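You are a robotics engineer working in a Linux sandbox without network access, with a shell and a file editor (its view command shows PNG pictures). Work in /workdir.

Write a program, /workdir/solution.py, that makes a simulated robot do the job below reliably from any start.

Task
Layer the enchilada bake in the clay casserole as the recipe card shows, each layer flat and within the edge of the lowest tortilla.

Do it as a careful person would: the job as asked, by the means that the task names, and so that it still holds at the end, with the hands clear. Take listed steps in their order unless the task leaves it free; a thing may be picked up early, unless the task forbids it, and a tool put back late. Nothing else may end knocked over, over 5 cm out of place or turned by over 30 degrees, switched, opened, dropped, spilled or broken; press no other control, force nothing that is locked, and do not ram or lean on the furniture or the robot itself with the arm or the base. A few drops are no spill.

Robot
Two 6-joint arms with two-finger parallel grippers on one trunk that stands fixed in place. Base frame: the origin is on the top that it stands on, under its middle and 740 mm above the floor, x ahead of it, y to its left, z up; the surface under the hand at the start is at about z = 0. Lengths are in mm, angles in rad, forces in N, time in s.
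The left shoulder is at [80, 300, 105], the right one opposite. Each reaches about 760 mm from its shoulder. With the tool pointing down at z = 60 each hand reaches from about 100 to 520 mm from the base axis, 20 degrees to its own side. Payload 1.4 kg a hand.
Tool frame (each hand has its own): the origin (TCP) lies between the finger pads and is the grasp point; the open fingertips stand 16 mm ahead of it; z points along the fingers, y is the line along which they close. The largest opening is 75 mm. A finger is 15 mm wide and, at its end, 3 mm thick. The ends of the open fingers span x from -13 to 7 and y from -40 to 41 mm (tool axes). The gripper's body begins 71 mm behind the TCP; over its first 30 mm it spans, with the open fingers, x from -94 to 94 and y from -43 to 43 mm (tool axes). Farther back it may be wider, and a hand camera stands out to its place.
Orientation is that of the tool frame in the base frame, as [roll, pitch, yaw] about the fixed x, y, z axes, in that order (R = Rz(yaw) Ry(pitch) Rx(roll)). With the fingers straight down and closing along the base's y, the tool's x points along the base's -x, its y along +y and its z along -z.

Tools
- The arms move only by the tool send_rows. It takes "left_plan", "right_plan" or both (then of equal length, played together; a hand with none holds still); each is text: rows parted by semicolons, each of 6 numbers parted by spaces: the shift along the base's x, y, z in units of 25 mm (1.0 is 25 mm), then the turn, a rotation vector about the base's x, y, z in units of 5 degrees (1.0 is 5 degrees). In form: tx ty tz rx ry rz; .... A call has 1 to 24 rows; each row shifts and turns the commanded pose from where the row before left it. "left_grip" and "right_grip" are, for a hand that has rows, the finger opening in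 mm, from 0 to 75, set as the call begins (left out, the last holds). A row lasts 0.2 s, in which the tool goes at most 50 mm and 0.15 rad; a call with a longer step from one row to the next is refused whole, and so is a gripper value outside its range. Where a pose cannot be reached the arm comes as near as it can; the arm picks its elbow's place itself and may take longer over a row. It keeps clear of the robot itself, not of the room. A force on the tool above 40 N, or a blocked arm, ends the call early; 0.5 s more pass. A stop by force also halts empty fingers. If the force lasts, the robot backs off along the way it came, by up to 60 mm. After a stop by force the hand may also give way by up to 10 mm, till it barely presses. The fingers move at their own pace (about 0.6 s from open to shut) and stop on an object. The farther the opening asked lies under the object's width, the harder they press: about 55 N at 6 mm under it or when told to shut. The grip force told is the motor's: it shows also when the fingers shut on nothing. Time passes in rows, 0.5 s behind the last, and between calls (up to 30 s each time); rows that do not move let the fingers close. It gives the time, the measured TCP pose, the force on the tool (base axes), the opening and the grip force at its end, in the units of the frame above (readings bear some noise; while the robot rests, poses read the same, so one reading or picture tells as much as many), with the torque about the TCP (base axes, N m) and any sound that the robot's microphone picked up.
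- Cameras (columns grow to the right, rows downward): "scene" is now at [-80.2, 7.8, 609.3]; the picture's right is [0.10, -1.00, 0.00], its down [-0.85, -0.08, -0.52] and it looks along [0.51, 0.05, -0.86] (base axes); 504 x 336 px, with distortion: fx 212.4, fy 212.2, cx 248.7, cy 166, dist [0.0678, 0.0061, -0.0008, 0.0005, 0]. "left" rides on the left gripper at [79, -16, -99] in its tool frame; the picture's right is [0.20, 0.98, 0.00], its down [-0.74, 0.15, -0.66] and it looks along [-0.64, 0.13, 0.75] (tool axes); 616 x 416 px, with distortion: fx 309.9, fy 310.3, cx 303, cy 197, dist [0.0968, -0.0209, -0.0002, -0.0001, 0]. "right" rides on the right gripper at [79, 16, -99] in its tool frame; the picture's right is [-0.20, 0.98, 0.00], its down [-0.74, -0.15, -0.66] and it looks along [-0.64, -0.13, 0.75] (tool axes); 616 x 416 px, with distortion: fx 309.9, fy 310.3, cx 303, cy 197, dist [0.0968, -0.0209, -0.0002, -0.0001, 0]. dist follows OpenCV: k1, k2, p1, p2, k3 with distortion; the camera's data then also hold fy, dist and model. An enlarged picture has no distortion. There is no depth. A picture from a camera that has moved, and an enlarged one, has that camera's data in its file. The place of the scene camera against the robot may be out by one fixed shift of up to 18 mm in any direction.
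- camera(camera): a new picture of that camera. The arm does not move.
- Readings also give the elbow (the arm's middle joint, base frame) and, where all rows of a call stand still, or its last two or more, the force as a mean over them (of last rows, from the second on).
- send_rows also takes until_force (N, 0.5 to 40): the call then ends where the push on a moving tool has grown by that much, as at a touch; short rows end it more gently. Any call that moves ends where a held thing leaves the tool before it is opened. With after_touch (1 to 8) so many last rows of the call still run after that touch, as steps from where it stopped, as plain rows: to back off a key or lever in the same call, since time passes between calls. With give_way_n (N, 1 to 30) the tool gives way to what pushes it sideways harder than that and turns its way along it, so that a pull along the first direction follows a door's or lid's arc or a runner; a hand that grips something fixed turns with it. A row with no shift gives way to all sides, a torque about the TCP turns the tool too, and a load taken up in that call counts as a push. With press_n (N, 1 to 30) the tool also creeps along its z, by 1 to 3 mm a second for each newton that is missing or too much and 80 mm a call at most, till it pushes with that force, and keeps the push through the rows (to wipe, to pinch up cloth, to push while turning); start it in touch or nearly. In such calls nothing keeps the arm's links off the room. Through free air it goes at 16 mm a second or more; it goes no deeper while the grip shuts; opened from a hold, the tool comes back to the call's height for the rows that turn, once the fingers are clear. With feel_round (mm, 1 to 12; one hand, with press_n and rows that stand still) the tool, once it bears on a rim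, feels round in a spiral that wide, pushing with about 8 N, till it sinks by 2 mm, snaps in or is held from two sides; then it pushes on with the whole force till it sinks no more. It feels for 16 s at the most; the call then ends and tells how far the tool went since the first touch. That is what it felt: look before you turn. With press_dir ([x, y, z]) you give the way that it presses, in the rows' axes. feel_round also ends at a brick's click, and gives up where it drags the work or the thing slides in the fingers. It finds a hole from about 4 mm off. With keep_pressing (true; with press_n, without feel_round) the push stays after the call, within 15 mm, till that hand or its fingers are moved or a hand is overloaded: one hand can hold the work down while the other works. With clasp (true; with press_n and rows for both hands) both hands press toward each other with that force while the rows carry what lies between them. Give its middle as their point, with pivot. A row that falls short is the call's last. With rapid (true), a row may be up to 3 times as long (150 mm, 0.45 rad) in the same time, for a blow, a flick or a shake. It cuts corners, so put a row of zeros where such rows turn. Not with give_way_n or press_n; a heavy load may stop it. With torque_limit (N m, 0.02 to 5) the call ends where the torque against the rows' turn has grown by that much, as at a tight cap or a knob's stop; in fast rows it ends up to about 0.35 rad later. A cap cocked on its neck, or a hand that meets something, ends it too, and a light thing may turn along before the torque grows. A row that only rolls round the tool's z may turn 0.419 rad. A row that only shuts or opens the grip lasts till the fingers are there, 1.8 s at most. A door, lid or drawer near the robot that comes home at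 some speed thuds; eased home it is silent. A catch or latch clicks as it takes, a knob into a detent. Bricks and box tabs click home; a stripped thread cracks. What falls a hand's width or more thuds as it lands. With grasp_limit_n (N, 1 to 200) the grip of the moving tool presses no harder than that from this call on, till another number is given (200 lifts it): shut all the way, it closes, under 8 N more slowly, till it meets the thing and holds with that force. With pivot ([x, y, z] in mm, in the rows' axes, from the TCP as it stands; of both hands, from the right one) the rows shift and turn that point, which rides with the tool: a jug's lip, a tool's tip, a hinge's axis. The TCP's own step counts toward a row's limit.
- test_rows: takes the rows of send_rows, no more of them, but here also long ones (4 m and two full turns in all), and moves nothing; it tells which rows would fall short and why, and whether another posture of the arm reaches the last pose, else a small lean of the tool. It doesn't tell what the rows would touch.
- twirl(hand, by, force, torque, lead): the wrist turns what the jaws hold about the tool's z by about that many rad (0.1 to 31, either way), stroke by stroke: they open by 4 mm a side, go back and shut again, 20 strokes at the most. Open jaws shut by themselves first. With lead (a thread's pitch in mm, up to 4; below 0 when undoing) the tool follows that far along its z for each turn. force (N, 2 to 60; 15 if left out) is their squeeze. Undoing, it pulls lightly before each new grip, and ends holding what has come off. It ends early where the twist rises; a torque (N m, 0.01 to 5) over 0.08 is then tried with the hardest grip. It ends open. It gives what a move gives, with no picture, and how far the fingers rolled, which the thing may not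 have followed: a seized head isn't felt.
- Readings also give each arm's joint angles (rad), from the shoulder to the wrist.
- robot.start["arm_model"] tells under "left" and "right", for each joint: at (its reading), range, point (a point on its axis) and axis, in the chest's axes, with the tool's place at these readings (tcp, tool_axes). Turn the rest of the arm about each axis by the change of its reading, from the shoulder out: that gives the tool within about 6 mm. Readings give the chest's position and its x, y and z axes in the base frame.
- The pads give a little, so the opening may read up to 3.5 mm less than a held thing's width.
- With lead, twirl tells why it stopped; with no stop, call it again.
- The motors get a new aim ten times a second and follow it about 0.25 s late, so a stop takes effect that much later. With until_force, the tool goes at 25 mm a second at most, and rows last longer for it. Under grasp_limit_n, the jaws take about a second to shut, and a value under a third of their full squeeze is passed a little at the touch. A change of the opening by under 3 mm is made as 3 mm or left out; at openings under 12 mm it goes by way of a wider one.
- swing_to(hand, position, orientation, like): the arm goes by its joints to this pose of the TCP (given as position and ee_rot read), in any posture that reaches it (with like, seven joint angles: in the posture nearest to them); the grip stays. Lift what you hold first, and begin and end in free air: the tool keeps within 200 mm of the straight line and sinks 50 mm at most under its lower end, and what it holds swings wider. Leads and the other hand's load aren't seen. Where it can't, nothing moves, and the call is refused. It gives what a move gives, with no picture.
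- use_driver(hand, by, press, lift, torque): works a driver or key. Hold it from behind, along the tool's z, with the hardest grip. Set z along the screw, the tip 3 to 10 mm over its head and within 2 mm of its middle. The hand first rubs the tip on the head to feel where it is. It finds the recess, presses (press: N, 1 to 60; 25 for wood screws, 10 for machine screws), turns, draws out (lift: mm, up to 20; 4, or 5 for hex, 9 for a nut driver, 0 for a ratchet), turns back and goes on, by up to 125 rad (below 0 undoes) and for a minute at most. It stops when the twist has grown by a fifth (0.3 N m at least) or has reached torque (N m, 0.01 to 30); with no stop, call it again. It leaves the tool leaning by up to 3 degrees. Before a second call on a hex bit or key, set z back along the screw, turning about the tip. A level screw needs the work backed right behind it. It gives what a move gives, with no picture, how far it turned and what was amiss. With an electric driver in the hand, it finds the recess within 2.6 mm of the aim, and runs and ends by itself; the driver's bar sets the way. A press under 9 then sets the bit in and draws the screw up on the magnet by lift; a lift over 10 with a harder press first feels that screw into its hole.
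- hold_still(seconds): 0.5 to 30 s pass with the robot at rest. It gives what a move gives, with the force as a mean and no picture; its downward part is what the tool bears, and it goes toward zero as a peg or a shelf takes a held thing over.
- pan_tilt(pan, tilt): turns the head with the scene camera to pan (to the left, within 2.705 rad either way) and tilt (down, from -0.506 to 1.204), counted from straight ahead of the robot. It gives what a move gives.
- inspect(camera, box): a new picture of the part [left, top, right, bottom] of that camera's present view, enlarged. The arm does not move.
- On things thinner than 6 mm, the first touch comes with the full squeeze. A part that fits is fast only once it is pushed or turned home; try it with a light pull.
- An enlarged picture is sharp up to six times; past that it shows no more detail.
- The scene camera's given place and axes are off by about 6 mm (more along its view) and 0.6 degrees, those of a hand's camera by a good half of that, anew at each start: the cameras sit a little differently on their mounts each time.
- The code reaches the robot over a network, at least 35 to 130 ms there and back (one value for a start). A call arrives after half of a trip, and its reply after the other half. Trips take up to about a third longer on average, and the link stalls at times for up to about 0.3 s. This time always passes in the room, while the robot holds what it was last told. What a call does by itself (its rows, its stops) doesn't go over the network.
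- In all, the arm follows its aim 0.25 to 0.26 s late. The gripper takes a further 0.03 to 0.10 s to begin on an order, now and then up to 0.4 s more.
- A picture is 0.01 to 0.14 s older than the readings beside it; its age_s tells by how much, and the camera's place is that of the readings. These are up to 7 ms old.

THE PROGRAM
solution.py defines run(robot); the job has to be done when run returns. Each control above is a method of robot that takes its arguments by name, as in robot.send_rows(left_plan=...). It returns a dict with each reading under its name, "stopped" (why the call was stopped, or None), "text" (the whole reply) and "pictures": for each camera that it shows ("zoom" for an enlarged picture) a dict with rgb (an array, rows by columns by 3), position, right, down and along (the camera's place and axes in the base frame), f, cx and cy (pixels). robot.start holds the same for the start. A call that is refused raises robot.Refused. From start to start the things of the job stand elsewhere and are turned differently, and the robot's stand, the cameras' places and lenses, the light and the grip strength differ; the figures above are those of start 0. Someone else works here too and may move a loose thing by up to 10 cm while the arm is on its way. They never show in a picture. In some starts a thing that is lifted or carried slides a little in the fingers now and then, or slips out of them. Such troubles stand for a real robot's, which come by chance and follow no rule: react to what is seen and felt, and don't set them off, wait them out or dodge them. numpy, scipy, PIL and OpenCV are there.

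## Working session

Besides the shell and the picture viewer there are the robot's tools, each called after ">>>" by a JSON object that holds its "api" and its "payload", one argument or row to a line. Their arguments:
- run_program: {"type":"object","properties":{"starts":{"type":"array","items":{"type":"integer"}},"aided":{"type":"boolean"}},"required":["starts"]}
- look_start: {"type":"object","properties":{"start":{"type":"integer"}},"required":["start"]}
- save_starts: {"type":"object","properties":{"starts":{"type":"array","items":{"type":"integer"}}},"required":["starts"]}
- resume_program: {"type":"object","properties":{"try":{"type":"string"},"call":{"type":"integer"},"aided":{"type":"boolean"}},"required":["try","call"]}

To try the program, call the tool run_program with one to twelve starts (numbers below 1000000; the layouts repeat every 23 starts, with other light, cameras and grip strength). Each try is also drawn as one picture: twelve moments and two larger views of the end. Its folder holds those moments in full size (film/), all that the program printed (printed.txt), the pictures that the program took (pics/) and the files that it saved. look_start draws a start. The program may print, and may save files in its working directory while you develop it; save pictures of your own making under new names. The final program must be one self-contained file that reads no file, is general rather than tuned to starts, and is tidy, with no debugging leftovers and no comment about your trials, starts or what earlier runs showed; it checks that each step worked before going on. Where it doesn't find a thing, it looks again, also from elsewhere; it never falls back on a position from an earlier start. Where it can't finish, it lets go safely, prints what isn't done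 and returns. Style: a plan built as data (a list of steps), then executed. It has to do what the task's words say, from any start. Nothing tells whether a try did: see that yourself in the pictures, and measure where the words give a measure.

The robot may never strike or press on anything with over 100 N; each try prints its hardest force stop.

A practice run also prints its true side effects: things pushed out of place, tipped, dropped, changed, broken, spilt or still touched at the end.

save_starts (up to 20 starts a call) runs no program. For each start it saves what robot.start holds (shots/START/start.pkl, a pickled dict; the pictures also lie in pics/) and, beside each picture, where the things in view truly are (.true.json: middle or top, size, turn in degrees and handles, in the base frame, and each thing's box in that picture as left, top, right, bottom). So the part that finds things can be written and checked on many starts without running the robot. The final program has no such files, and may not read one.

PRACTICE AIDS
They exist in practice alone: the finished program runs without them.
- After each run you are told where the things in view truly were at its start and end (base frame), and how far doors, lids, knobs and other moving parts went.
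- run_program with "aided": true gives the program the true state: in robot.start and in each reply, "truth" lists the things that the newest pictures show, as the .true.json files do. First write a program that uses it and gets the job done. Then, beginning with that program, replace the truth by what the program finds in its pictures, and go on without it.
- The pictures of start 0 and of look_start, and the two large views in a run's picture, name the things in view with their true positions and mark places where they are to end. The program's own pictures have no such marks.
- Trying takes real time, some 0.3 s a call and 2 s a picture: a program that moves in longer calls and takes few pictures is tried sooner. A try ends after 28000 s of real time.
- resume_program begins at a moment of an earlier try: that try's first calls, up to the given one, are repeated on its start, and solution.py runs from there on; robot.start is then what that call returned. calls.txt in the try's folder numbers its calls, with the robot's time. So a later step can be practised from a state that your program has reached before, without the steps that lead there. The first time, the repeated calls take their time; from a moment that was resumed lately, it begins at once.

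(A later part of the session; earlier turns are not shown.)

```bash
cd /workdir; cat src/p2_camera.py
```

```text
# ------------------------------------------------------------------------------------ pictures

class Lens:
    """Maps between points in a camera's frame and its pixels."""

    def __init__(self, picture):
        self.size = np.array(picture["rgb"].shape[1::-1])
        self.focal = np.array([picture["f"], picture.get("fy", picture["f"])])
        self.middle = np.array([picture["cx"], picture["cy"]])
        self.radial = np.asarray(picture.get("dist", [0, 0]), float)[:2]

    def stretch(self, plane):
        r2 = np.minimum((plane**2).sum(-1, keepdims=True), 2.5)
        return 1 + r2 * (self.radial[0] + r2 * self.radial[1])

    def pixels(self, points):
        plane = points[..., :2] / np.maximum(points[..., 2:], 1e-3)
        return plane * self.stretch(plane) * self.focal + self.middle

    def rays(self, pixels):
        plane = seen = (pixels - self.middle) / self.focal
        for _ in range(6):
            plane = seen / self.stretch(plane)
        rays = vector(plane[..., 0], plane[..., 1], 1)
        return rays / norm(rays)[..., None]


def seen_from(camera, points):
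    return (points - place_of(camera)[..., None, :]) @ camera[..., :3, :3]


def lookup(mask, pixels):
    """The mask's values at these pixels; False outside it."""
    size = np.array(mask.shape[::-1])
    pixels = np.nan_to_num(pixels, nan=-1.0)
    index = np.clip(pixels, 0, size - 1).astype(int)
    return mask[index[..., 1], index[..., 0]] & ((pixels >= 0) & (pixels < size)).all(-1)


@dataclass
class Shot:
    """A hand camera's picture, with the joint angles at which it was taken."""
    rgb: np.ndarray
    joints: np.ndarray
    free: np.ndarray

    @cached_property
    def colour(self):
        return np.log(cv2.GaussianBlur(self.rgb.astype(np.float32), (0, 0), 0.8) + 12)

    def channel(self, weights):
        return self.colour @ np.float32(weights)


BRIGHT = (1, 0, 0)
RED = (1, -1, 0)


def find_edges(image, pixels, reach, least):
    """Where the image falls most steeply across an outline, going to its left-hand side.

    Gives the outline's normals, the edge points, and which of those are clear edges.
    """
    along = np.gradient(pixels, axis=0)
    normals = np.c_[-along[:, 1], along[:, 0]] / (norm(along)[:, None] + 1e-9)
    steps = np.arange(-reach - 1, reach + 1.01, 0.25)
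    samples = pixels[:, None] + steps[:, None] * normals[:, None]
    fall = -4 * np.gradient(map_coordinates(image, samples.T[::-1], order=1, mode="nearest").T, axis=1)
    best = fall.argmax(1)
    clear = (fall.max(1) > least) & (abs(steps[best]) <= reach)
    return normals, samples[np.arange(len(best)), best], clear


# --------------------------------------------------------------------------------- calibration

@dataclass(frozen=True)
class Round:
    """A kind of round thing: its radius, the height of its edge, and how wavy that is."""
    name: str
    radius: float
    height: float
    wavy: float


TORTILLA = Round("tortilla", 69.1, 19.0, 0.6)
CHEESE = Round("cheese", 56.2, 19.0, 0.5)
DISH = Round("casserole", 100.0, 43.0, 0.01)
RIM_WIDTH = 6.0


@dataclass(eq=False)
class Landmark:
    """A round thing whose middle and wavy outline are part of an arm's calibration."""
    kind: Round
    index: slice
    support: float = 0.0

    def centre(self, state):
        return vector(*state[self.index][:2], self.kind.height)

    def outline(self, state, inset=0.0):
        angle = np.arange(72) * 2 * np.pi / 72
        waves = np.c_[np.cos(3 * angle), np.sin(3 * angle), np.cos(7 * angle), np.sin(7 * angle)]
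        return ring(self.centre(state), self.kind.radius - inset + waves @ state[self.index][2:])


class Calibration:
    """A Kalman filter over one arm's errors and the places of the round things it has seen."""

    OFFSET, SAG, BASE, MOUNT, TWIST, SLACK = (slice(0, 6), slice(6, 10), slice(10, 13),
                                              slice(13, 16), slice(16, 19), slice(19, 25))
    SLACK_SIZE = np.array([0.002, 0.002, 0.002, 0.003, 0.004, 0.004])
    PIXEL_NOISE = 1.5

    def __init__(self, side, joints, picture):
        self.side, self.first, self.last = side, joints, joints
        self.lens = Lens(picture)
        axes = np.array([picture["right"], picture["down"], picture["along"]]).T
        camera = make_pose(picture["position"], Rotation.from_matrix(axes).as_matrix())
        self.mount = np.linalg.inv(tool_pose(side, joints)) @ camera
        self.state = np.zeros(25)
        self.state[1], self.state[self.SAG] = -0.021, (0.019, 0.024, 0.15, 0.1)
        spread = np.r_[0.01, 0.012, 0.015, 0.025, 0.03, 0.04, 0.004, 0.008, 0.04, 0.06,
                       3, 3, 3, 4, 3, 4, 0.004, 0.004, 0.004, self.SLACK_SIZE]
        self.covariance = np.diag(spread**2)

    def bent(self, q, state):
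        error = state[self.OFFSET] + state[self.SLACK] + np.zeros_like(q)
        error[..., 1:5] += state[self.SAG] * gravity_load(self.side, q)
        return error

    def base_shift(self, state):
        """The readings are about right where the arm starts, whatever its joints' errors."""
        error = self.bent(self.first, state) - state[self.SLACK]
        read, true = tool_pose(self.side, np.array([self.first, self.first + error]))
        return state[self.BASE] + place_of(read) - place_of(true)

    def tool(self, q, state=None):
        """Where the tool truly is at these joint readings."""
        state = self.state if state is None else state
        return shift(self.base_shift(state)) @ tool_pose(self.side, q + self.bent(q, state))

    def joints(self, pose):
        """The joint readings at which the tool is truly at this pose."""
        true = solve_joints(self.side, shift(-self.base_shift(self.state)) @ pose)
        return true - self.bent(true - self.bent(true, self.state), self.state)

    def mounted(self, state=None):
        state = self.state if state is None else state
        return shift(state[self.MOUNT]) @ self.mount @ make_pose(
            np.zeros(3), Rotation.from_rotvec(state[self.TWIST]).as_matrix())

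    def camera(self, q, state=None):
        return self.tool(q, state) @ self.mounted(state)

    def project(self, camera, points):
        return self.lens.pixels(seen_from(camera, points))

    def free_view(self, opening):
        """The part of the picture that the hand itself doesn't hide."""
        width, height = self.lens.size
        hidden = np.zeros((height, width), np.uint8)
        finger = np.r_[FINGER_OUTLINE, [[6, 26, -56], [6, 26, -66], [6, 0, -66], [-75, 2, -58]]]
        for sign in (-1, 1):
            corners = self.project(self.mounted(), on_finger(finger, sign, opening))
            cv2.fillConvexPoly(hidden, cv2.convexHull(corners.round().astype(np.int32)), 1)
        slider = self.project(self.mounted(), vector(10, np.array([-40, 0, 40]), -63))
        hidden[int(slider[:, 1].min()):] = 1
        hidden[:1] = hidden[:, :1] = hidden[:, -1:] = 1
        return cv2.dilate(hidden, np.ones((11, 11), np.uint8)) == 0

    def move_on(self, q):
        """The play in the joints settles anew as they turn."""
        keep = np.ones(len(self.state))
        keep[self.SLACK] = np.exp(-norm(q - self.last) / 0.4 - 0.05)
        self.state = self.state * keep
        self.covariance = self.covariance * np.outer(keep, keep)
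        self.covariance[self.SLACK, self.SLACK] += np.diag((1 - keep[self.SLACK]**2) * self.SLACK_SIZE**2)
        self.last = q

    def add(self, kind, centre):
        count = len(self.state)
        self.state = np.r_[self.state, np.zeros(6)]
        self.covariance = np.pad(self.covariance, (0, 6))
        landmark = Landmark(kind, slice(count, count + 6))
        self.reset(landmark, centre)
        return landmark

    def reset(self, landmark, centre):
        index = landmark.index
        self.state[index] = np.r_[centre[:2], np.zeros(4)]
        self.covariance[index] = self.covariance[:, index] = 0
        self.covariance[index, index] = np.diag(np.r_[40.0, 40.0, np.full(4, landmark.kind.wavy)]**2)

    def fuse(self, outlines, curves, reaches):
        """Pulls the outlines onto the edges in the pictures.

        outlines(state) gives the pixels of each; curves holds for each the image, its mask of
        usable pixels, the least contrast, and which points count. Gives for each outline how
        many points were in view and how many of them fit.
        """
        prior, weight = self.state.copy(), np.linalg.inv(self.covariance)
        nudges = np.diag(np.sqrt(np.diag(self.covariance)) * 1e-3)
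        for reach in reaches:
            shown, found = [], []
            for pixels, (image, free, least, counts) in zip(outlines(self.state), curves):
                normals, edges, clear = find_edges(image, pixels, reach, least)
                shown.append(lookup(free, pixels) & counts)
                found.append((normals * (shown[-1] & clear & lookup(free, edges))[:, None], edges))
            normals, edges = (np.concatenate(part) for part in zip(*found))

            def misses(state):
                return ((np.concatenate(outlines(state)) - edges) * normals).sum(1)

            miss, origin = misses(self.state), self.state
            slope = np.array([(misses(origin + nudge) - miss) / nudge.max() for nudge in nudges]).T
            for _ in range(4):
                left = miss + slope @ (self.state - origin)
                trust = slope.T / (self.PIXEL_NOISE**2 * (1 + (left / (reach / 3))**2))
                information = weight + trust @ slope
                self.state = self.state - np.linalg.solve(information, trust @ left + weight @ (self.state - prior))
        self.covariance = np.linalg.inv(information)
        fits = np.split((abs(misses(self.state)) < 1.5) & normals.any(1), np.cumsum([len(s) for s in shown])[:-1])
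        return [(int(s.sum()), int(f.sum())) for s, f in zip(shown, fits)]

    def fit_fingers(self, shots, opening):
        """Finds how the camera sits on the hand, from the fingers' outline against changing backgrounds."""
        image = np.log(np.mean([shot.rgb[..., 0] for shot in shots], 0) + 12)
        outline = subdivide(FINGER_OUTLINE, 6)
        fingers = [on_finger(outline, sign, opening)[::-sign] for sign in (-1, 1)]
        curves = [(-cv2.GaussianBlur(image, (0, 0), 0.8), np.ones(image.shape, bool), 0.05, True)] * 2
        self.fuse(lambda state: [self.project(self.mounted(state), finger) for finger in fingers],
                  curves, (24, 12, 5, 3))

    def fit_landmarks(self, shot, landmarks, reaches=(8, 4, 3)):
        """Refines the arm's errors and the landmarks from one picture; tells each one's share of fitting edge."""
        eye = place_of(self.camera(shot.joints))
        parts, curves = [], []
        for landmark in landmarks:
            if landmark.kind is DISH:
                rim = landmark.outline(self.state)
                outward = (rim - landmark.centre(self.state)) / DISH.radius
                wall_hidden = ((eye - rim) * outward).sum(1) < 0.1 * (eye[Z] - DISH.height)
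                parts += [(landmark, 0.0), (landmark, RIM_WIDTH)]
                curves += [(shot.channel(RED), shot.free, 0.035, wall_hidden),
                           (-shot.channel((0.5, 0.5, 0)), shot.free, 0.035, True)]
            else:
                parts.append((landmark, 0.0))
                curves.append((shot.channel(BRIGHT), shot.free, 0.04, True))

        def outlines(state):
            camera = self.camera(shot.joints, state)
            return [self.project(camera, landmark.outline(state, inset)) for landmark, inset in parts]

        counts = self.fuse(outlines, curves, reaches)
        for landmark in landmarks:
            shown, fitting = np.sum([c for c, part in zip(counts, parts) if part[0] is landmark], 0)
            landmark.support = fitting / max(shown, 20)
```

```bash
cd /workdir; cat src/p3_arm.py src/p4_vision.py
```

```text
# -------------------------------------------------------------------------------------- motion

class Stopped(Trouble):
    """A move ended early."""


class Slipped(Trouble):
    """What the fingers held is gone."""


def eased(count):
    """Shares of a move, row by row, that begin and end gently."""
    t = np.arange(1, count + 1) / count
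    return t - 0.6 * np.sin(2 * np.pi * t) / (2 * np.pi)


def pose_step(a, b):
    """The shift and the turn from one pose to the next, in the base's axes."""
    turn = Rotation.from_matrix(b[:3, :3] @ a[:3, :3].T).as_rotvec()
    return place_of(b) - place_of(a), turn


def between(a, b, shares):
    move, turn = pose_step(a, b)
    return np.array([make_pose(place_of(a) + share * move, Rotation.from_rotvec(share * turn).as_matrix() @ a[:3, :3])
                     for share in shares])


class Arm:
    """Moves one arm to true poses, making up for its errors and its joints' friction."""

    FRICTION = np.array([0.005, 0.012, 0.011, 0.008, 0.008, 0.007])
    LEVER = np.array([350, 400, 350, 240, 170, 45])

    def __init__(self, robot, name):
        self.robot, self.name, self.side = robot, name, SIDES[name]
        self.base = arm_base(self.side)
        self.read(robot.start)
        self.aim = self.joints
        self.model = Calibration(self.side, self.joints, robot.start["pictures"][name])

    def read(self, reply):
        axes = Rotation.from_euler("xyz", reply[f"{self.name}_ee_rot"]).as_matrix()
        self.joints = solve_joints(self.side, make_pose(reply[f"{self.name}_position"], axes))
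        self.opening = float(reply[f"{self.name}_gripper_width"])
        self.force = np.array(reply[f"{self.name}_wrist_force"])

    @property
    def pose(self):
        return self.model.tool(self.joints)

    @property
    def tip(self):
        return tip_of(self.pose)

    def send(self, aims, grip=None, **options):
        aims = np.clip(aims, JOINT_RANGE[:, 0] + 0.004, JOINT_RANGE[:, 1] - 0.004)
        poses = tool_pose(self.side, np.r_[[self.aim], aims])
        rows = []
        for a, b in zip(poses, poses[1:]):
            move, turn = pose_step(a, b)
            parts = int(max(norm(move) / 48, norm(turn) / 0.145)) + 1
            rows += [" ".join(f"{v:.4f}" for v in np.r_[move / 25, np.degrees(turn) / 5] / parts)] * parts
        if grip is not None:
            options[f"{self.name}_grip"] = float(grip)
        for first in range(0, len(rows), 24):
            reply = self.robot.send_rows(**{f"{self.name}_plan": ";".join(rows[first:first + 24])}, **options)
            self.read(reply)
            if reply["stopped"]:
                self.aim = self.joints
                raise (Slipped if "left the tool" in reply["stopped"] else Stopped)(reply["stopped"])
        self.aim = aims[-1]

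    def follow(self, path, **options):
        """Goes through these joint angles, a row each, aiming past them by the friction."""
        if np.isnan(path).any():
            raise Trouble(f"the {self.name} arm does not reach there")
        load = np.clip((self.aim - self.joints) / self.FRICTION, -1, 1)
        aims = []
        for q, step in zip(path, np.diff(np.r_[[self.joints], path], axis=0)):
            load = np.clip(load + step / 0.0015, -1, 1)
            aims.append(q + load * self.FRICTION)
        self.send(np.array(aims), **options)

    def glide(self, *poses, pace=15.0, **options):
        """Goes in straight lines through the poses, at about pace mm a row."""
        corners = [self.pose, *poses]
        lengths = [max(norm(move), 200 * norm(turn), 1e-6) for move, turn in map(pose_step, corners, corners[1:])]
        ends = np.cumsum(lengths)
        way = []
        for gone in eased(int(ends[-1] // pace) + 1) * ends[-1]:
            leg = min(np.searchsorted(ends, gone), len(poses) - 1)
            way.extend(between(corners[leg], corners[leg + 1], [1 - (ends[leg] - gone) / lengths[leg]]))
        self.follow(self.model.joints(np.array(way)), **options)

    def joint_path(self, start, end, pace):
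        change = end - start
        fine = tool_pose(self.side, np.linspace(start, end, 20))
        length = norm(np.diff(place_of(fine), axis=0)).sum()
        turn = sum(norm(pose_step(a, b)[1]) for a, b in zip(fine, fine[1:]))
        count = int(max(length / pace, max(turn, abs(change).max()) * 280 / pace)) + 1
        return start + eased(count)[:, None] * change

    def swing(self, stations, pace=28.0, **options):
        """Goes by its joints through the stations, in free air."""
        stations = [self.joints, *stations]
        self.follow(np.concatenate([self.joint_path(a, b, pace) for a, b in zip(stations, stations[1:])]), **options)
        self.aim = self.joints + np.clip(self.aim - self.joints, -2.2 * self.FRICTION, 2.2 * self.FRICTION)

    def settle(self, pose, within=1.2, tries=3):
        """Nudges the joints that friction has left short of the pose."""
        goal = self.model.joints(pose)
        for _ in range(tries):
            if norm(self.tip - tip_of(pose)) < within:
                return
            short = goal - self.joints
            way = np.sign(short)
            push = np.clip((self.aim - self.joints) * way, 0.85 * self.FRICTION, 2.2 * self.FRICTION)
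            self.send([np.where(abs(short) * self.LEVER > 0.4 * within, goal + way * push, self.aim)])

    def grip(self, opening, force=200):
        self.send([self.aim] * 2, grip=opening, grasp_limit_n=force)

    def look(self):
        self.send([self.aim])
        picture = self.robot.camera(camera=self.name)["pictures"][self.name]
        self.model.move_on(self.joints)
        return Shot(picture["rgb"], self.joints, self.model.free_view(self.opening))


# -------------------------------------------------------------------------------------- seeing

@dataclass
class TopView:
    """A shot redrawn on a level plane: for each cell its place and its colour, NaN where unseen."""
    places: np.ndarray
    colour: np.ndarray
    step: float
    eye: np.ndarray

    @classmethod
    def of(cls, model, shot, centre, half, step, flattest=0.3):
        cells = np.arange(-half, half + step / 2, step)
        places = centre + vector(cells[:, None], cells[None, :], 0)
        camera = model.camera(shot.joints)
        pixels = model.project(camera, places).astype(np.float32)
        rays = place_of(camera) - places
        colour = cv2.remap(shot.colour, np.clip(pixels, -9, 9999), None, cv2.INTER_LINEAR)
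        colour[~lookup(shot.free, pixels) | (rays[..., Z] < flattest * norm(rays))] = np.nan
        return cls(places, colour, step, place_of(camera))

    def channel(self, weights):
        return self.colour @ np.float32(weights)

    def around(self, image, radius, count=32):
        """For each cell the image's values on a circle about it."""
        offsets = np.round(ring(np.zeros(3), radius / self.step, count)[:, :2]).astype(int)
        pad = abs(offsets).max()
        padded = np.pad(image, pad, constant_values=np.nan)
        rows, columns = image.shape
        return np.array([padded[pad + i:pad + i + rows, pad + j:pad + j + columns] for i, j in offsets])

    def peaks(self, score, least, apart):
        """Places and scores of the local maxima, the best first."""
        tops = (score > least) & (score == maximum_filter(score, int(apart / self.step) * 2 + 1))
        order = np.argsort(-score[tops])
        return list(zip(self.places[tops][order], score[tops][order]))


def share(votes, fewest):
    """The mean of the votes that were seen, with fewer than that share of them counting as less."""
    return np.nansum(votes, 0) / np.maximum(np.isfinite(votes).sum(0), fewest * len(votes))


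def round_score(view, kind, fewest):
    """How much it looks as if a round thing of this kind had its middle at each cell, up to 1."""
    if kind is DISH:
        red = view.channel(RED)
        wall = np.minimum(view.around(red, kind.radius - 8), view.around(red, kind.radius - 16))
        return share(np.tanh((wall - view.around(red, kind.radius + 8)) / 0.25), fewest)
    bright = view.channel(BRIGHT)
    inside = np.minimum(view.around(bright, kind.radius - 5), view.around(bright, kind.radius - 20))
    return share(np.tanh((inside - view.around(bright, kind.radius + 5)) / 0.25), fewest)


def find_rounds(model, shot, kind, centre, half, least=0.55, fewest=0.5, flattest=0.3):
    view = TopView.of(model, shot, at_height(centre, kind.height), half + kind.radius, 2.5, flattest)
    score = round_score(view, kind, fewest)
    score[norm(view.places[..., :2] - centre[:2]) > half] = 0
    return view.peaks(cv2.GaussianBlur(score, (0, 0), 1), least, kind.radius)


SLAT_WIDTH, SLAT_HEIGHT = 14.0, 18.0
SLAT_PITCH = {TORTILLA: 43.7, CHEESE: 47.0}


def find_slats(model, shot, kind, centre):
    """The slats' heading under a sheet, the offset of a gap to the left of its middle, and the match."""
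    view = TopView.of(model, shot, at_height(centre, SLAT_HEIGHT), kind.radius + 45, 2.0)
    bright = view.channel(BRIGHT)
    away = norm(view.places - centre)
    sheet = np.nanmedian(bright[away < kind.radius - 10])
    near = (away > kind.radius + 3) & (away < kind.radius + 45) & np.isfinite(bright)
    dark = 1 / (1 + np.exp((bright[near] - sheet + 0.55) / 0.08))
    dark -= dark.mean()
    top = view.places[near]
    foot = top + (top - view.eye) * SLAT_HEIGHT / (view.eye[Z] - SLAT_HEIGHT)
    pitch = SLAT_PITCH[kind]
    offsets = np.arange(-pitch / 2, pitch / 2, 0.5)
    best = (-1.0, 0.0, 0.0)
    for heading in np.radians(np.arange(-90, 90, 1.0)):
        a, b = ((points - centre) @ level(heading + np.pi / 2) for points in (top, foot))
        from_gap = abs(((a + b) / 2 - offsets[:, None] + pitch / 2) % pitch - pitch / 2)
        slat = np.clip(from_gap + abs(a - b) / 2 - (pitch - SLAT_WIDTH) / 2 + 0.5, 0, 1)
        slat -= slat.mean(1, keepdims=True)
        match = slat @ dark / (norm(slat) * norm(dark) + 1e-6)
        best = max(best, (match.max(), heading, offsets[match.argmax()]))
    return best[1], best[2], best[0]
```

```bash
cd /workdir; cat src/p5_room.py src/p6_skills.py dev/log.py dev/fake.py exp.py
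```

```text
# ------------------------------------------------------------------------------------ planning

CARD_WIDTH, CARD_HEIGHT, CARD_LEAN = 420.0, 265.0, np.radians(20)
LOW_THINGS = 21.0


@dataclass
class Room:
    """What the hands have to keep clear of, apart from the low things on the table."""
    dish: np.ndarray = None
    card: np.ndarray = None

    def clearance(self, points):
        room = np.full(points.shape[:-1], 999.0)
        if self.dish is not None:
            out = norm(points[..., :2] - self.dish[:2])
            room = np.maximum(abs(out - DISH.radius + 5) - 6, points[..., Z] - DISH.height)
        if self.card is not None:
            local = seen_from(self.card, points)
            before = local[..., Z] * np.sin(CARD_LEAN) - local[..., X] * np.cos(CARD_LEAN)
            beside = np.maximum(abs(local[..., Y]) - CARD_WIDTH / 2, local[..., Z] - CARD_HEIGHT)
            room = np.minimum(room, np.maximum(before, beside))
        return room.min(-1)

    def hand_clearance(self, arm, poses, opening, fingers_low=False):
        """How far the hand keeps from everything at each pose; the fingers may be let down among the low things."""
        fingers, body = (carry(poses, points) for points in hand_shape(arm.side, opening))
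        room = np.minimum(self.clearance(np.concatenate([fingers, body], -2)), body[..., Z].min(-1) - LOW_THINGS)
        return room if fingers_low else np.minimum(room, fingers[..., Z].min(-1) - LOW_THINGS)


def reachable(arm, poses, room=0.06):
    """Whether the arm reaches each pose with some room left in its joints."""
    return joint_room(arm.model.joints(poses)) > room


def raised(poses, height):
    return shift(UP * height) @ poses


def route(arm, room, goal, opening, floor=0.0):
    """Stations on a clear way to these joint angles, on which the fingertips stay above floor."""
    def lifted(q, height):
        pose = arm.model.tool(q)
        return arm.model.joints(raised(pose, height))

    middle = (arm.joints + goal) / 2
    drawn_in = arm.model.joints(tip_pose(at_height(arm.base + 260 * level(-arm.side * middle[0]), 200),
                                         -arm.side * middle[0], np.radians(68)))
    drawn_in[5] = middle[5]
    ways = [[goal]] + [[lifted(middle, h), goal] for h in (40, 80)] + [[drawn_in, goal]]
    ways += [[lifted(arm.joints, h), lifted(goal, h), goal] for h in (30, 70)]
    best, best_room = None, -np.inf
    for way in ways:
        path = np.concatenate([np.linspace(a, b, 16) for a, b in zip([arm.joints] + way, way)])
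        if joint_room(np.array(way)).min() < 0.01:
            continue
        poses = arm.model.tool(path)
        clear = np.minimum(room.hand_clearance(arm, poses, opening), tip_of(poses)[:, Z] - floor + 20)
        if clear.min() > min(20, clear[0] - 2, clear[-1] - 2):
            return way
        if clear.min() > best_room:
            best, best_room = way, clear.min()
    if best_room < 3:
        raise Trouble(f"the {arm.name} arm has no clear way")
    return best


def viewpoint(arm, room, points, distance, opening, avoid=None, away_from=None):
    """Joint angles from which the hand camera has a steep, open view of the points."""
    centre = points.mean(0)
    width, height = arm.model.lens.size
    turn, pitch, roll, column, far = grid(np.radians([-50, -25, 0, 25, 50]), np.radians(np.arange(45, 110, 9)),
                                          np.radians(np.arange(-108, 109, 24)), [0.22, 0.36, 0.5, 0.64, 0.78], [1, 1.25])
    tools = tip_pose(np.zeros(3), bearing(centre - arm.base) + turn, pitch, roll)
    cameras = tools @ arm.model.mounted()
    spots = np.c_[column * width, (0.2 + 0.35 * abs(column - 0.5)) * height]
    rays = np.einsum("nij,nj->ni", cameras[:, :3, :3], arm.model.lens.rays(spots))
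    poses = shift(centre - (far * distance)[:, None] * rays - place_of(cameras)) @ tools
    usable = reachable(arm, poses) & (room.hand_clearance(arm, poses, opening) > 30)
    if avoid is not None:
        usable &= avoid(poses)
    if not usable.any():
        raise Trouble(f"the {arm.name} camera can't get a view")
    poses, rays, far = poses[usable], rays[usable], far[usable]
    joints = arm.model.joints(poses)
    shown = lookup(arm.model.free_view(opening), arm.model.project(poses @ arm.model.mounted(), points)).mean(-1)
    score = 2 * shown - 2 * rays[:, Z] - 0.4 * far - 0.12 * norm(joints - arm.joints)
    if away_from is not None:
        score += np.minimum(norm(rays - away_from), 0.6)
    return joints[score.argmax()]


# ------------------------------------------------------------------------------------- handling

FINGER_LEAN = np.radians(19)
SHEET_OPENING, SHEET_DEPTH, SHEET_CLEARANCE = 26.0, 12.0, 3.0
BITE = {TORTILLA: 20.0, CHEESE: 20.0}


@dataclass
class EdgeGrasp:
    """The fingers at a sheet's edge, one over it and one under it in a gap of the rack."""
    tip: np.ndarray
    heading: float
    pitch: float
    roll: float

    @property
    def forward(self):
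        return level(self.heading) * np.cos(self.pitch)[..., None] - UP * np.sin(self.pitch)[..., None]

    def pose(self, back=0.0):
        return tip_pose(self.tip - back * self.forward, self.heading, self.pitch, self.roll, FINGER_LEAN)


def edge_grasp(outline, centre, heading, pitch, roll):
    spokes = outline - centre
    radius = np.interp(heading + np.pi, bearing(spokes), norm(spokes), period=2 * np.pi)
    grasp = EdgeGrasp(centre - radius[..., None] * level(heading) - 0.5 * UP, heading, pitch, roll)
    upward = np.cross(grasp.forward, level(heading + np.pi / 2))
    grasp.tip = grasp.tip + SHEET_DEPTH * grasp.forward + (SHEET_OPENING / 2 - SHEET_CLEARANCE) * upward
    return grasp


def choose_edge(arm, room, kind, outline, centre, slats):
    """The best heading, pitch and roll for taking a sheet by its edge, and what that costs."""
    along, offset = slats
    gap, end, pitch, roll = grid(offset + SLAT_PITCH[kind] * np.array([-1, 0, 1]), [1, -1],
                                 np.radians(np.arange(48, 80, 3)), [-np.pi / 2, np.pi / 2])
    skew = np.arcsin(np.clip(gap / (kind.radius - 5), -1, 1))
    heading = along - end * skew + (end < 0) * np.pi
    grasps = edge_grasp(outline, centre, heading, pitch, roll)
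    spare = np.min([joint_room(arm.model.joints(pose))
                    for pose in (grasps.pose(), grasps.pose(30), raised(grasps.pose(), 25))], 0)
    cost = (np.degrees(abs(skew)) / 6 + np.degrees(abs(pitch - np.radians(57))) / 6 - 3 * np.minimum(spare, 0.3))
    cost[(spare < 0.04) | (abs(skew) > 0.8) | (room.hand_clearance(arm, grasps.pose(), SHEET_OPENING, True) < 8)] = np.inf
    best = cost.argmin()
    return cost[best], (heading[best], pitch[best], roll[best])


def peeling(arm, grasp, height):
    """Poses that lift a sheet off its rack, tipping the hand over no more than the wrist needs."""
    poses, pitch = [], grasp.pitch
    for part in np.linspace(0.12, 1, 7):
        tip = at_height(grasp.tip + 40 * part * level(grasp.heading), grasp.tip[Z] + part * (height - grasp.tip[Z]))
        pitches = pitch + np.radians(np.arange(0, 70, 2))
        options = tip_pose(tip, grasp.heading, pitches, grasp.roll, FINGER_LEAN)
        usable = reachable(arm, options, 0.04)
        if not usable.any():
            break
        pitch = pitches[usable.argmax()]
        poses.append(options[usable.argmax()])
    return poses


def trailing(kind, target, heading, pitch, roll):
    """Poses that bring a hanging sheet over the dish, set its far edge down and draw it out flat."""
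    free = 2 * kind.radius - BITE[kind]
    way = [(kind.radius - 25, max(free + 25, DISH.height + free + 18 - target[Z])),
           (kind.radius - 10, free - 2),
           (kind.radius - 10 - 0.42 * free, 0.62 * free),
           (BITE[kind] - kind.radius + 10, 20),
           (BITE[kind] - kind.radius + 2, 9)]
    return np.array([tip_pose(target + ahead * level(heading) + up * UP, heading, pitch, roll, FINGER_LEAN)
                     for ahead, up in way])


def choose_trailing(arm, room, kind, target, roll):
    turn, pitch = grid(np.radians(np.arange(-60, 61, 10)), np.radians([50, 54, 58, 62, 66]))
    heading = bearing(target - arm.base) + turn
    poses = trailing(kind, target, heading, pitch, roll)
    spare = joint_room(arm.model.joints(poses)).min(0)
    clear = room.hand_clearance(arm, poses, 14, True).min(0)
    cost = abs(turn) + np.degrees(abs(pitch - np.radians(58))) / 6 - 3 * np.minimum(spare, 0.25) - np.minimum(clear, 15) / 10
    cost[(spare < 0.04) | (clear < 2)] = np.inf
    if not np.isfinite(cost.min()):
        raise Trouble(f"the {arm.name} arm can't lay a sheet in the casserole")
    return heading[cost.argmin()], pitch[cost.argmin()]


import pickle, builtins, time
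np.set_printoptions(precision=1, suppress=True, linewidth=170)
_dbg = open('dbg.txt', 'w')
def dbg(*a): builtins.print(*a, file=_dbg, flush=True)
class Spy:
    def __init__(s, robot):
        s.robot, s.start, s.Refused, s.calls, s.time = robot, robot.start, robot.Refused, [], 0
        s.truth = robot.start.get('truth'); s.tag = ''
    def __getattr__(s, name):
        def call(**kw):
            r = getattr(s.robot, name)(**kw)
            s.calls.append((name, kw, s.tag, {k: ({c: {a: b for a, b in p.items() if a != 'rgb'} for c, p in v.items()} if k == 'pictures' else v) for k, v in r.items()}))
            s.time = r.get('time', s.time)
            if r.get('pictures') and r.get('truth'): s.truth = r['truth']
            if r['stopped'] or 'short' in r['text'] or 'reach' in r['text']: dbg('   !!', len(s.calls), r['stopped'], [l for l in r['text'].split('\n') if 'short' in l or 'reach' in l])
            return r
        return call
    def zoom(s, p, size=260):
        c = s.start['pictures']['scene']; v = np.array(p) - c['position']; d = v @ c['along']
        x, y = v @ c['right'] / d, v @ c['down'] / d; k = 1 + c['dist'][0] * (x * x + y * y)
        u, w = c['cx'] + c['f'] * x * k, c['cy'] + c['f'] * y * k; hw = c['f'] * size / d / 2
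        H, W = c['rgb'].shape[:2]
        b = [int(max(0, u - hw)), int(max(0, w - hw * 2 / 3)), int(min(W - 1, u + hw)), int(min(H - 1, w + hw * 2 / 3))]
        if b[2] > b[0] + 10 and b[3] > b[1] + 10: s.inspect(camera='scene', box=b)
    def true(s, name, near):
        L = [t for t in s.truth or [] if name in t['name']]
        return min(L, key=lambda t: norm(np.array(t['centre']) - near)) if L else None
    def save(s):
        st = {k: ({c: {a: b for a, b in p.items() if a != 'rgb'} for c, p in v.items()} if k == 'pictures' else v) for k, v in s.start.items()}
        pickle.dump((st, s.calls), open('log.pkl', 'wb'))
"""Kinematic stand-in for the robot, for catching errors in planning code."""
import pickle,sys,json,glob,os,numpy as np
from scipy.spatial.transform import Rotation
class Fake:
    class Refused(Exception): pass
    def __init__(s,n):
        s.start=pickle.load(open(f'/workdir/shots/{n}/start.pkl','rb')); T=[]
        for f in glob.glob(f'/workdir/shots/{n}/pics/*.true.json'):
            for t in json.load(open(f)):
                if not any(o['name']==t['name'] and o['centre']==t['centre'] for o in T): T.append(t)
        s.start['truth']=T; s.r={k:v for k,v in s.start.items() if k!='pictures'}; s.r['text']=''; s.r['stopped']=None
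    def send_rows(s,**a):
        for h in ('left','right'):
            if h+'_plan' not in a: continue
            p=np.array(s.r[h+'_position'],float);R=Rotation.from_euler('xyz',s.r[h+'_ee_rot'])
            for row in a[h+'_plan'].split(';'):
                v=np.array(row.split(),float); p=p+v[:3]*25; R=Rotation.from_rotvec(v[3:]*5,degrees=True)*R; s.r['time']+=.2
            s.r[h+'_position']=p; s.r[h+'_ee_rot']=R.as_euler('xyz'); s.r['time']+=.6
            if h+'_grip' in a: s.r[h+'_gripper_width']=a[h+'_grip'] or (25 if a.get('grasp_limit_n',200)<50 else 2)
        return dict(s.r)
    def camera(s,camera): return dict(stopped=None,text='',pictures={camera:dict(s.start['pictures'][camera],rgb=np.full((416,616,3),128,np.uint8))},truth=s.start['truth'])
    def inspect(s,camera,box): return s.camera('left')


def go(arm, room, pose, opening, floor=0, pace=28, **kw):
    arm.swing(route(arm, room, arm.model.joints(pose) if pose.ndim == 2 else pose, opening, floor), pace, **kw)
def refit(arm, shot, reaches=(10, 5, 3)):
    m = arm.model; cam = m.camera(shot.joints); before = arm.tip
    vis = [l for l in arm.marks if lookup(shot.free, m.project(cam, l.outline(m.state))).sum() > 15 and norm(l.centre(m.state) - place_of(cam)) < 480]
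    if vis: m.fit_landmarks(shot, vis, reaches)
    dbg('   fit', arm.name, [(l.kind.name[:3], round(l.support, 2)) for l in vis], 'jump', arm.tip - before)
def park(arm, room):
    toward = bearing(room.dish - arm.base); az = toward + arm.side * np.radians(72)
    go(arm, room, tip_pose(at_height(arm.base + 200 * level(az), 150), az, np.radians(78)), arm.opening)
def body(robot):
    T = robot.start['truth']; KIND = {'tort': TORTILLA, 'chee': CHEESE, 'cass': DISH}
    arms = {h: Arm(robot, h) for h in SIDES}; room = Room(); things = list(T)
    shots = {}
    for h, arm in arms.items():
        az = bearing(arm.tip - arm.base); tip = at_height(arm.base + 225 * level(az), 195); shots[h] = []
        robot.tag = 'survey'
        for roll in (0, 55, 110, -55, -110):
            q = arm.model.joints(tip_pose(tip, az, np.radians(72))); q[5] = np.radians(roll)
            arm.swing([q], 34); shots[h].append(arm.look())
            things += [t for t in robot.truth if not any(o['name'] == t['name'] and norm(np.array(o['centre']) - t['centre']) < 8 for o in things)]
    for h, arm in arms.items():
        m = arm.model; m.fit_fingers(shots[h], 75.); arm.marks = []
        for t in things:
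            for n, k in KIND.items():
                if n in t['name'] and (k is DISH or (k is TORTILLA) == (h == 'left')):
                    l = m.add(k, np.array(t['centre'])); arm.marks.append(l); i = l.index.start; m.covariance[i, i] = m.covariance[i + 1, i + 1] = .5
        for k, sh in enumerate(shots[h] * 2):
            sh.free = m.free_view(75.); m.move_on(sh.joints); refit(arm, sh, (30, 16, 8, 4, 3) if k < 3 else (10, 5, 3))
        dbg(h, m.state[:19] * np.r_[[100] * 10, [1] * 6, [100] * 3])
    dish = room.dish = np.array([t for t in things if 'cass' in t['name']][0]['centre'])
    room.card = shift([543 - 90 * (dish[1] < -100), dish[1], 0])
    for arm in arms.values(): park(arm, room)
    height = 7.; laid = []
    for step in STEPS:
        robot.tag = step; dbg('==', step, 't', robot.time)
        if step in ('tort', 'chee'):
            kind = KIND[step]; arm = arms['left' if step == 'tort' else 'right']; m = arm.model
            mark = min([l for l in arm.marks if l.kind is kind], key=lambda l: norm(l.centre(m.state) - dish))
            go(arm, room, viewpoint(arm, room, ring(mark.centre(m.state), kind.radius + 20, 24), 230, SHEET_OPENING), 75, grip=SHEET_OPENING)
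            shot = arm.look(); t = robot.true(step, mark.centre(m.state))
            if norm((t['centre'] - mark.centre(m.state))[:2]) > 6: dbg('MOVED', t['centre']); m.reset(mark, np.array(t['centre']))
            refit(arm, shot); c = mark.centre(m.state)
            slats = find_slats(m, shot, kind, c); dbg('   slats', np.degrees(slats[0]), slats[1:], 'centre', c, t['centre'])
            cost, ang = choose_edge(arm, room, kind, mark.outline(m.state), c, slats[:2]); dbg('   edge', cost, np.degrees(ang))
            g = edge_grasp(mark.outline(m.state), c, *ang)
            go(arm, room, raised(g.pose(30), 25), SHEET_OPENING); arm.glide(g.pose(24)); refit(arm, arm.look())
            g = edge_grasp(mark.outline(m.state), mark.centre(m.state), *ang)
            arm.glide(g.pose(SHEET_DEPTH + 4), pace=6); arm.settle(g.pose(SHEET_DEPTH + 4)); dbg('   pre', arm.tip - tip_of(g.pose(SHEET_DEPTH + 4)))
            arm.glide(g.pose(), pace=5); dbg('   in', arm.tip - g.tip, arm.force); arm.settle(g.pose(), 2, 1); arm.look()
            arm.grip(0); dbg('   shut', arm.opening, arm.tip - g.tip, arm.force)
            arm.look(); t = robot.true(step, c); dbg('   sheet moved', t and t['centre'] - c)
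            arm.marks.remove(mark)
            arm.glide(*peeling(arm, g, 2 * kind.radius + 20), pace=12); dbg('   up', arm.opening, arm.tip)
            if arm.opening < .5:
                dbg('MISSED'); park(arm, room); continue
            target = at_height(laid[0] if laid else dish, height)
            hd, pitch = choose_trailing(arm, room, kind, target, g.roll); P = trailing(kind, target, hd, pitch, g.roll)
            dbg('   lay', np.degrees([hd, pitch, g.roll]))
            def where(tag):
                t = robot.true(step, arm.tip); F = spin(Z, hd)
                if t: dbg('   ', tag, 'tip', seen_from(F, (arm.tip - target)[None])[0], 'centre', seen_from(F, np.array([t['centre']]) - target)[0], 'corners', seen_from(F, np.array(t['own_corners']) - target).round().tolist(), t['lies_open'])
            go(arm, room, P[0], 0, floor=2 * kind.radius + 10, pace=18); robot.zoom(dish + [0, 0, 90], 380); where('over')
            arm.glide(*P[1:3], pace=8); robot.zoom(dish + [0, 0, 50], 340); where('mid')
            arm.glide(*P[3:], pace=7); arm.settle(P[-1], 1.5, 2); robot.zoom(dish + [0, 0, 30], 300); where('low')
            arm.grip(12); back = EdgeGrasp(tip_of(P[-1]), hd, pitch, g.roll)
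            arm.glide(back.pose(22), raised(back.pose(30), 70), pace=10)
            go(arm, room, viewpoint(arm, room, ring(at_height(dish, 43), 100, 24), 280, 12), 12); refit(arm, arm.look())
            t = min([t for t in robot.truth if step in t['name'] and not any(norm(np.array(t['centre']) - l) < 1.5 for l in laid)], key=lambda t: norm(np.array(t['centre']) - target - [0, 0, 10]))
            F = spin(Z, hd); dbg('   RESULT', step, seen_from(F, np.array([t['centre']]) - target)[0], 'z', t['centre'][2], t['top_z'], [c[2] for c in t['own_corners']], t['lies_open'])
            laid.append(np.array(t['centre'])); height += 2; park(arm, room)
        else:
            todo = [t for t in things if step in t['name']]; used = None
            for k, t in enumerate(todo[:3]):
                c = np.array(t['centre']); spot = at_height(laid[0] if laid else dish, height) + 33 * level(k * 2 * np.pi / 3)
                arm = min(arms.values(), key=lambda a: norm((c - a.base)[:2]) + 120 * (a.name == 'left')); m = arm.model
                if used and used is not arm: park(used, room)
                used = arm
                w = {'mush': 56, 'onio': 56, 'jala': 46}[step]
                go(arm, room, viewpoint(arm, room, ring(c, 35, 12), 190, w), 75, grip=w); refit(arm, arm.look())
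                t = robot.true(step, c); c = np.array(t['centre'])
                hd, pitch = grid(np.radians(np.arange(0, 360, 7.5)), np.radians(np.arange(46, 100, 4)))
                tip = c - 2.5 * UP; P = tip_pose(tip, hd, pitch)
                spare = np.minimum(joint_room(m.joints(P)), joint_room(m.joints(raised(P, 45)))); clear = room.hand_clearance(arm, P, w, True)
                off = abs((hd - np.radians(t['yaw']) + np.pi / 2) % np.pi - np.pi / 2) * (step != 'jala')
                cost = np.minimum(off, np.pi / 2 - off + .3) * 2 + abs(pitch - 1.3) * 2 - 3 * np.minimum(spare, .25) - np.minimum(clear, 15) / 10
                cost[(spare < .03) | (clear < 0)] = np.inf; i = cost.argmin()
                dbg(' ', step, c, t['yaw'], t['tilt'], arm.name, 'hd', np.degrees([hd[i], pitch[i], off[i]]), 'spare %.2f clear %.0f' % (spare[i], clear[i]), cost[i])
                if not np.isfinite(cost[i]): continue
                P, p0 = P[i], pitch[i]
                go(arm, room, raised(P, 40), w); arm.glide(raised(P, 16), pace=10); arm.settle(raised(P, 16), 2, 1); arm.glide(P, pace=6); arm.settle(P, 1.5, 2); dbg('   in', arm.tip - tip, arm.force); arm.look()
                arm.grip(0, FORCE); dbg('   shut', arm.opening, robot.calls[-1][3][arm.name + '_gripper_force'], robot.time); held = arm.opening
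                try:
                    arm.glide(raised(P, 45), pace=12); arm.look(); t = robot.true(step, arm.tip); dbg('   up', arm.opening, t and (t['centre'] - arm.tip, t['tilt'], t['yaw']))
                    hd, pitch = grid(np.radians(np.arange(0, 360, 10)), p0 + np.radians(np.arange(-16, 17, 4)))
                    Q = tip_pose(spot + 4.5 * UP, hd, pitch); q = m.joints(Q)
                    spare = np.minimum(joint_room(q), joint_room(m.joints(raised(Q, 60)))); clear = room.hand_clearance(arm, Q, held + 14, True)
                    cost = abs(pitch - p0) * 6 - 3 * np.minimum(spare, .25) - np.minimum(clear, 15) / 10 + .2 * np.nan_to_num(norm(q - arm.joints)); cost[(spare < .03) | (clear < 2)] = np.inf; i = cost.argmin()
                    dbg('   put', np.degrees([hd[i], pitch[i]]), 'spare %.2f clear %.0f' % (spare[i], clear[i]), cost[i]); Q = Q[i]
                    go(arm, room, raised(Q, 60), held, floor=50, pace=24); arm.glide(Q, pace=10); arm.settle(Q, 1.5, 2); dbg('   down', arm.tip - tip_of(Q), arm.force, arm.opening)
                    arm.grip(min(75, held + 14)); arm.glide(raised(Q, 60), pace=12); refit(arm, arm.look())
                    t = robot.true(step, spot); dbg('   RESULT', t and (t['centre'] - spot, t['tilt']))
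                except Slipped as e: dbg('SLIP', e); arm.look()
            go(arm, room, viewpoint(arm, room, ring(at_height(dish, 43), 100, 24), 280, 12), 75, grip=12); refit(arm, arm.look())
            height += 10; park(arm, room)
STEPS = ['tort', 'chee', 'mush', 'tort', 'chee', 'onio', 'tort', 'chee', 'jala']; FORCE = 5
def run(robot):
    robot = Spy(robot)
    try: body(robot)
    except Exception:
        import traceback; dbg(traceback.format_exc())
    robot.save()
```

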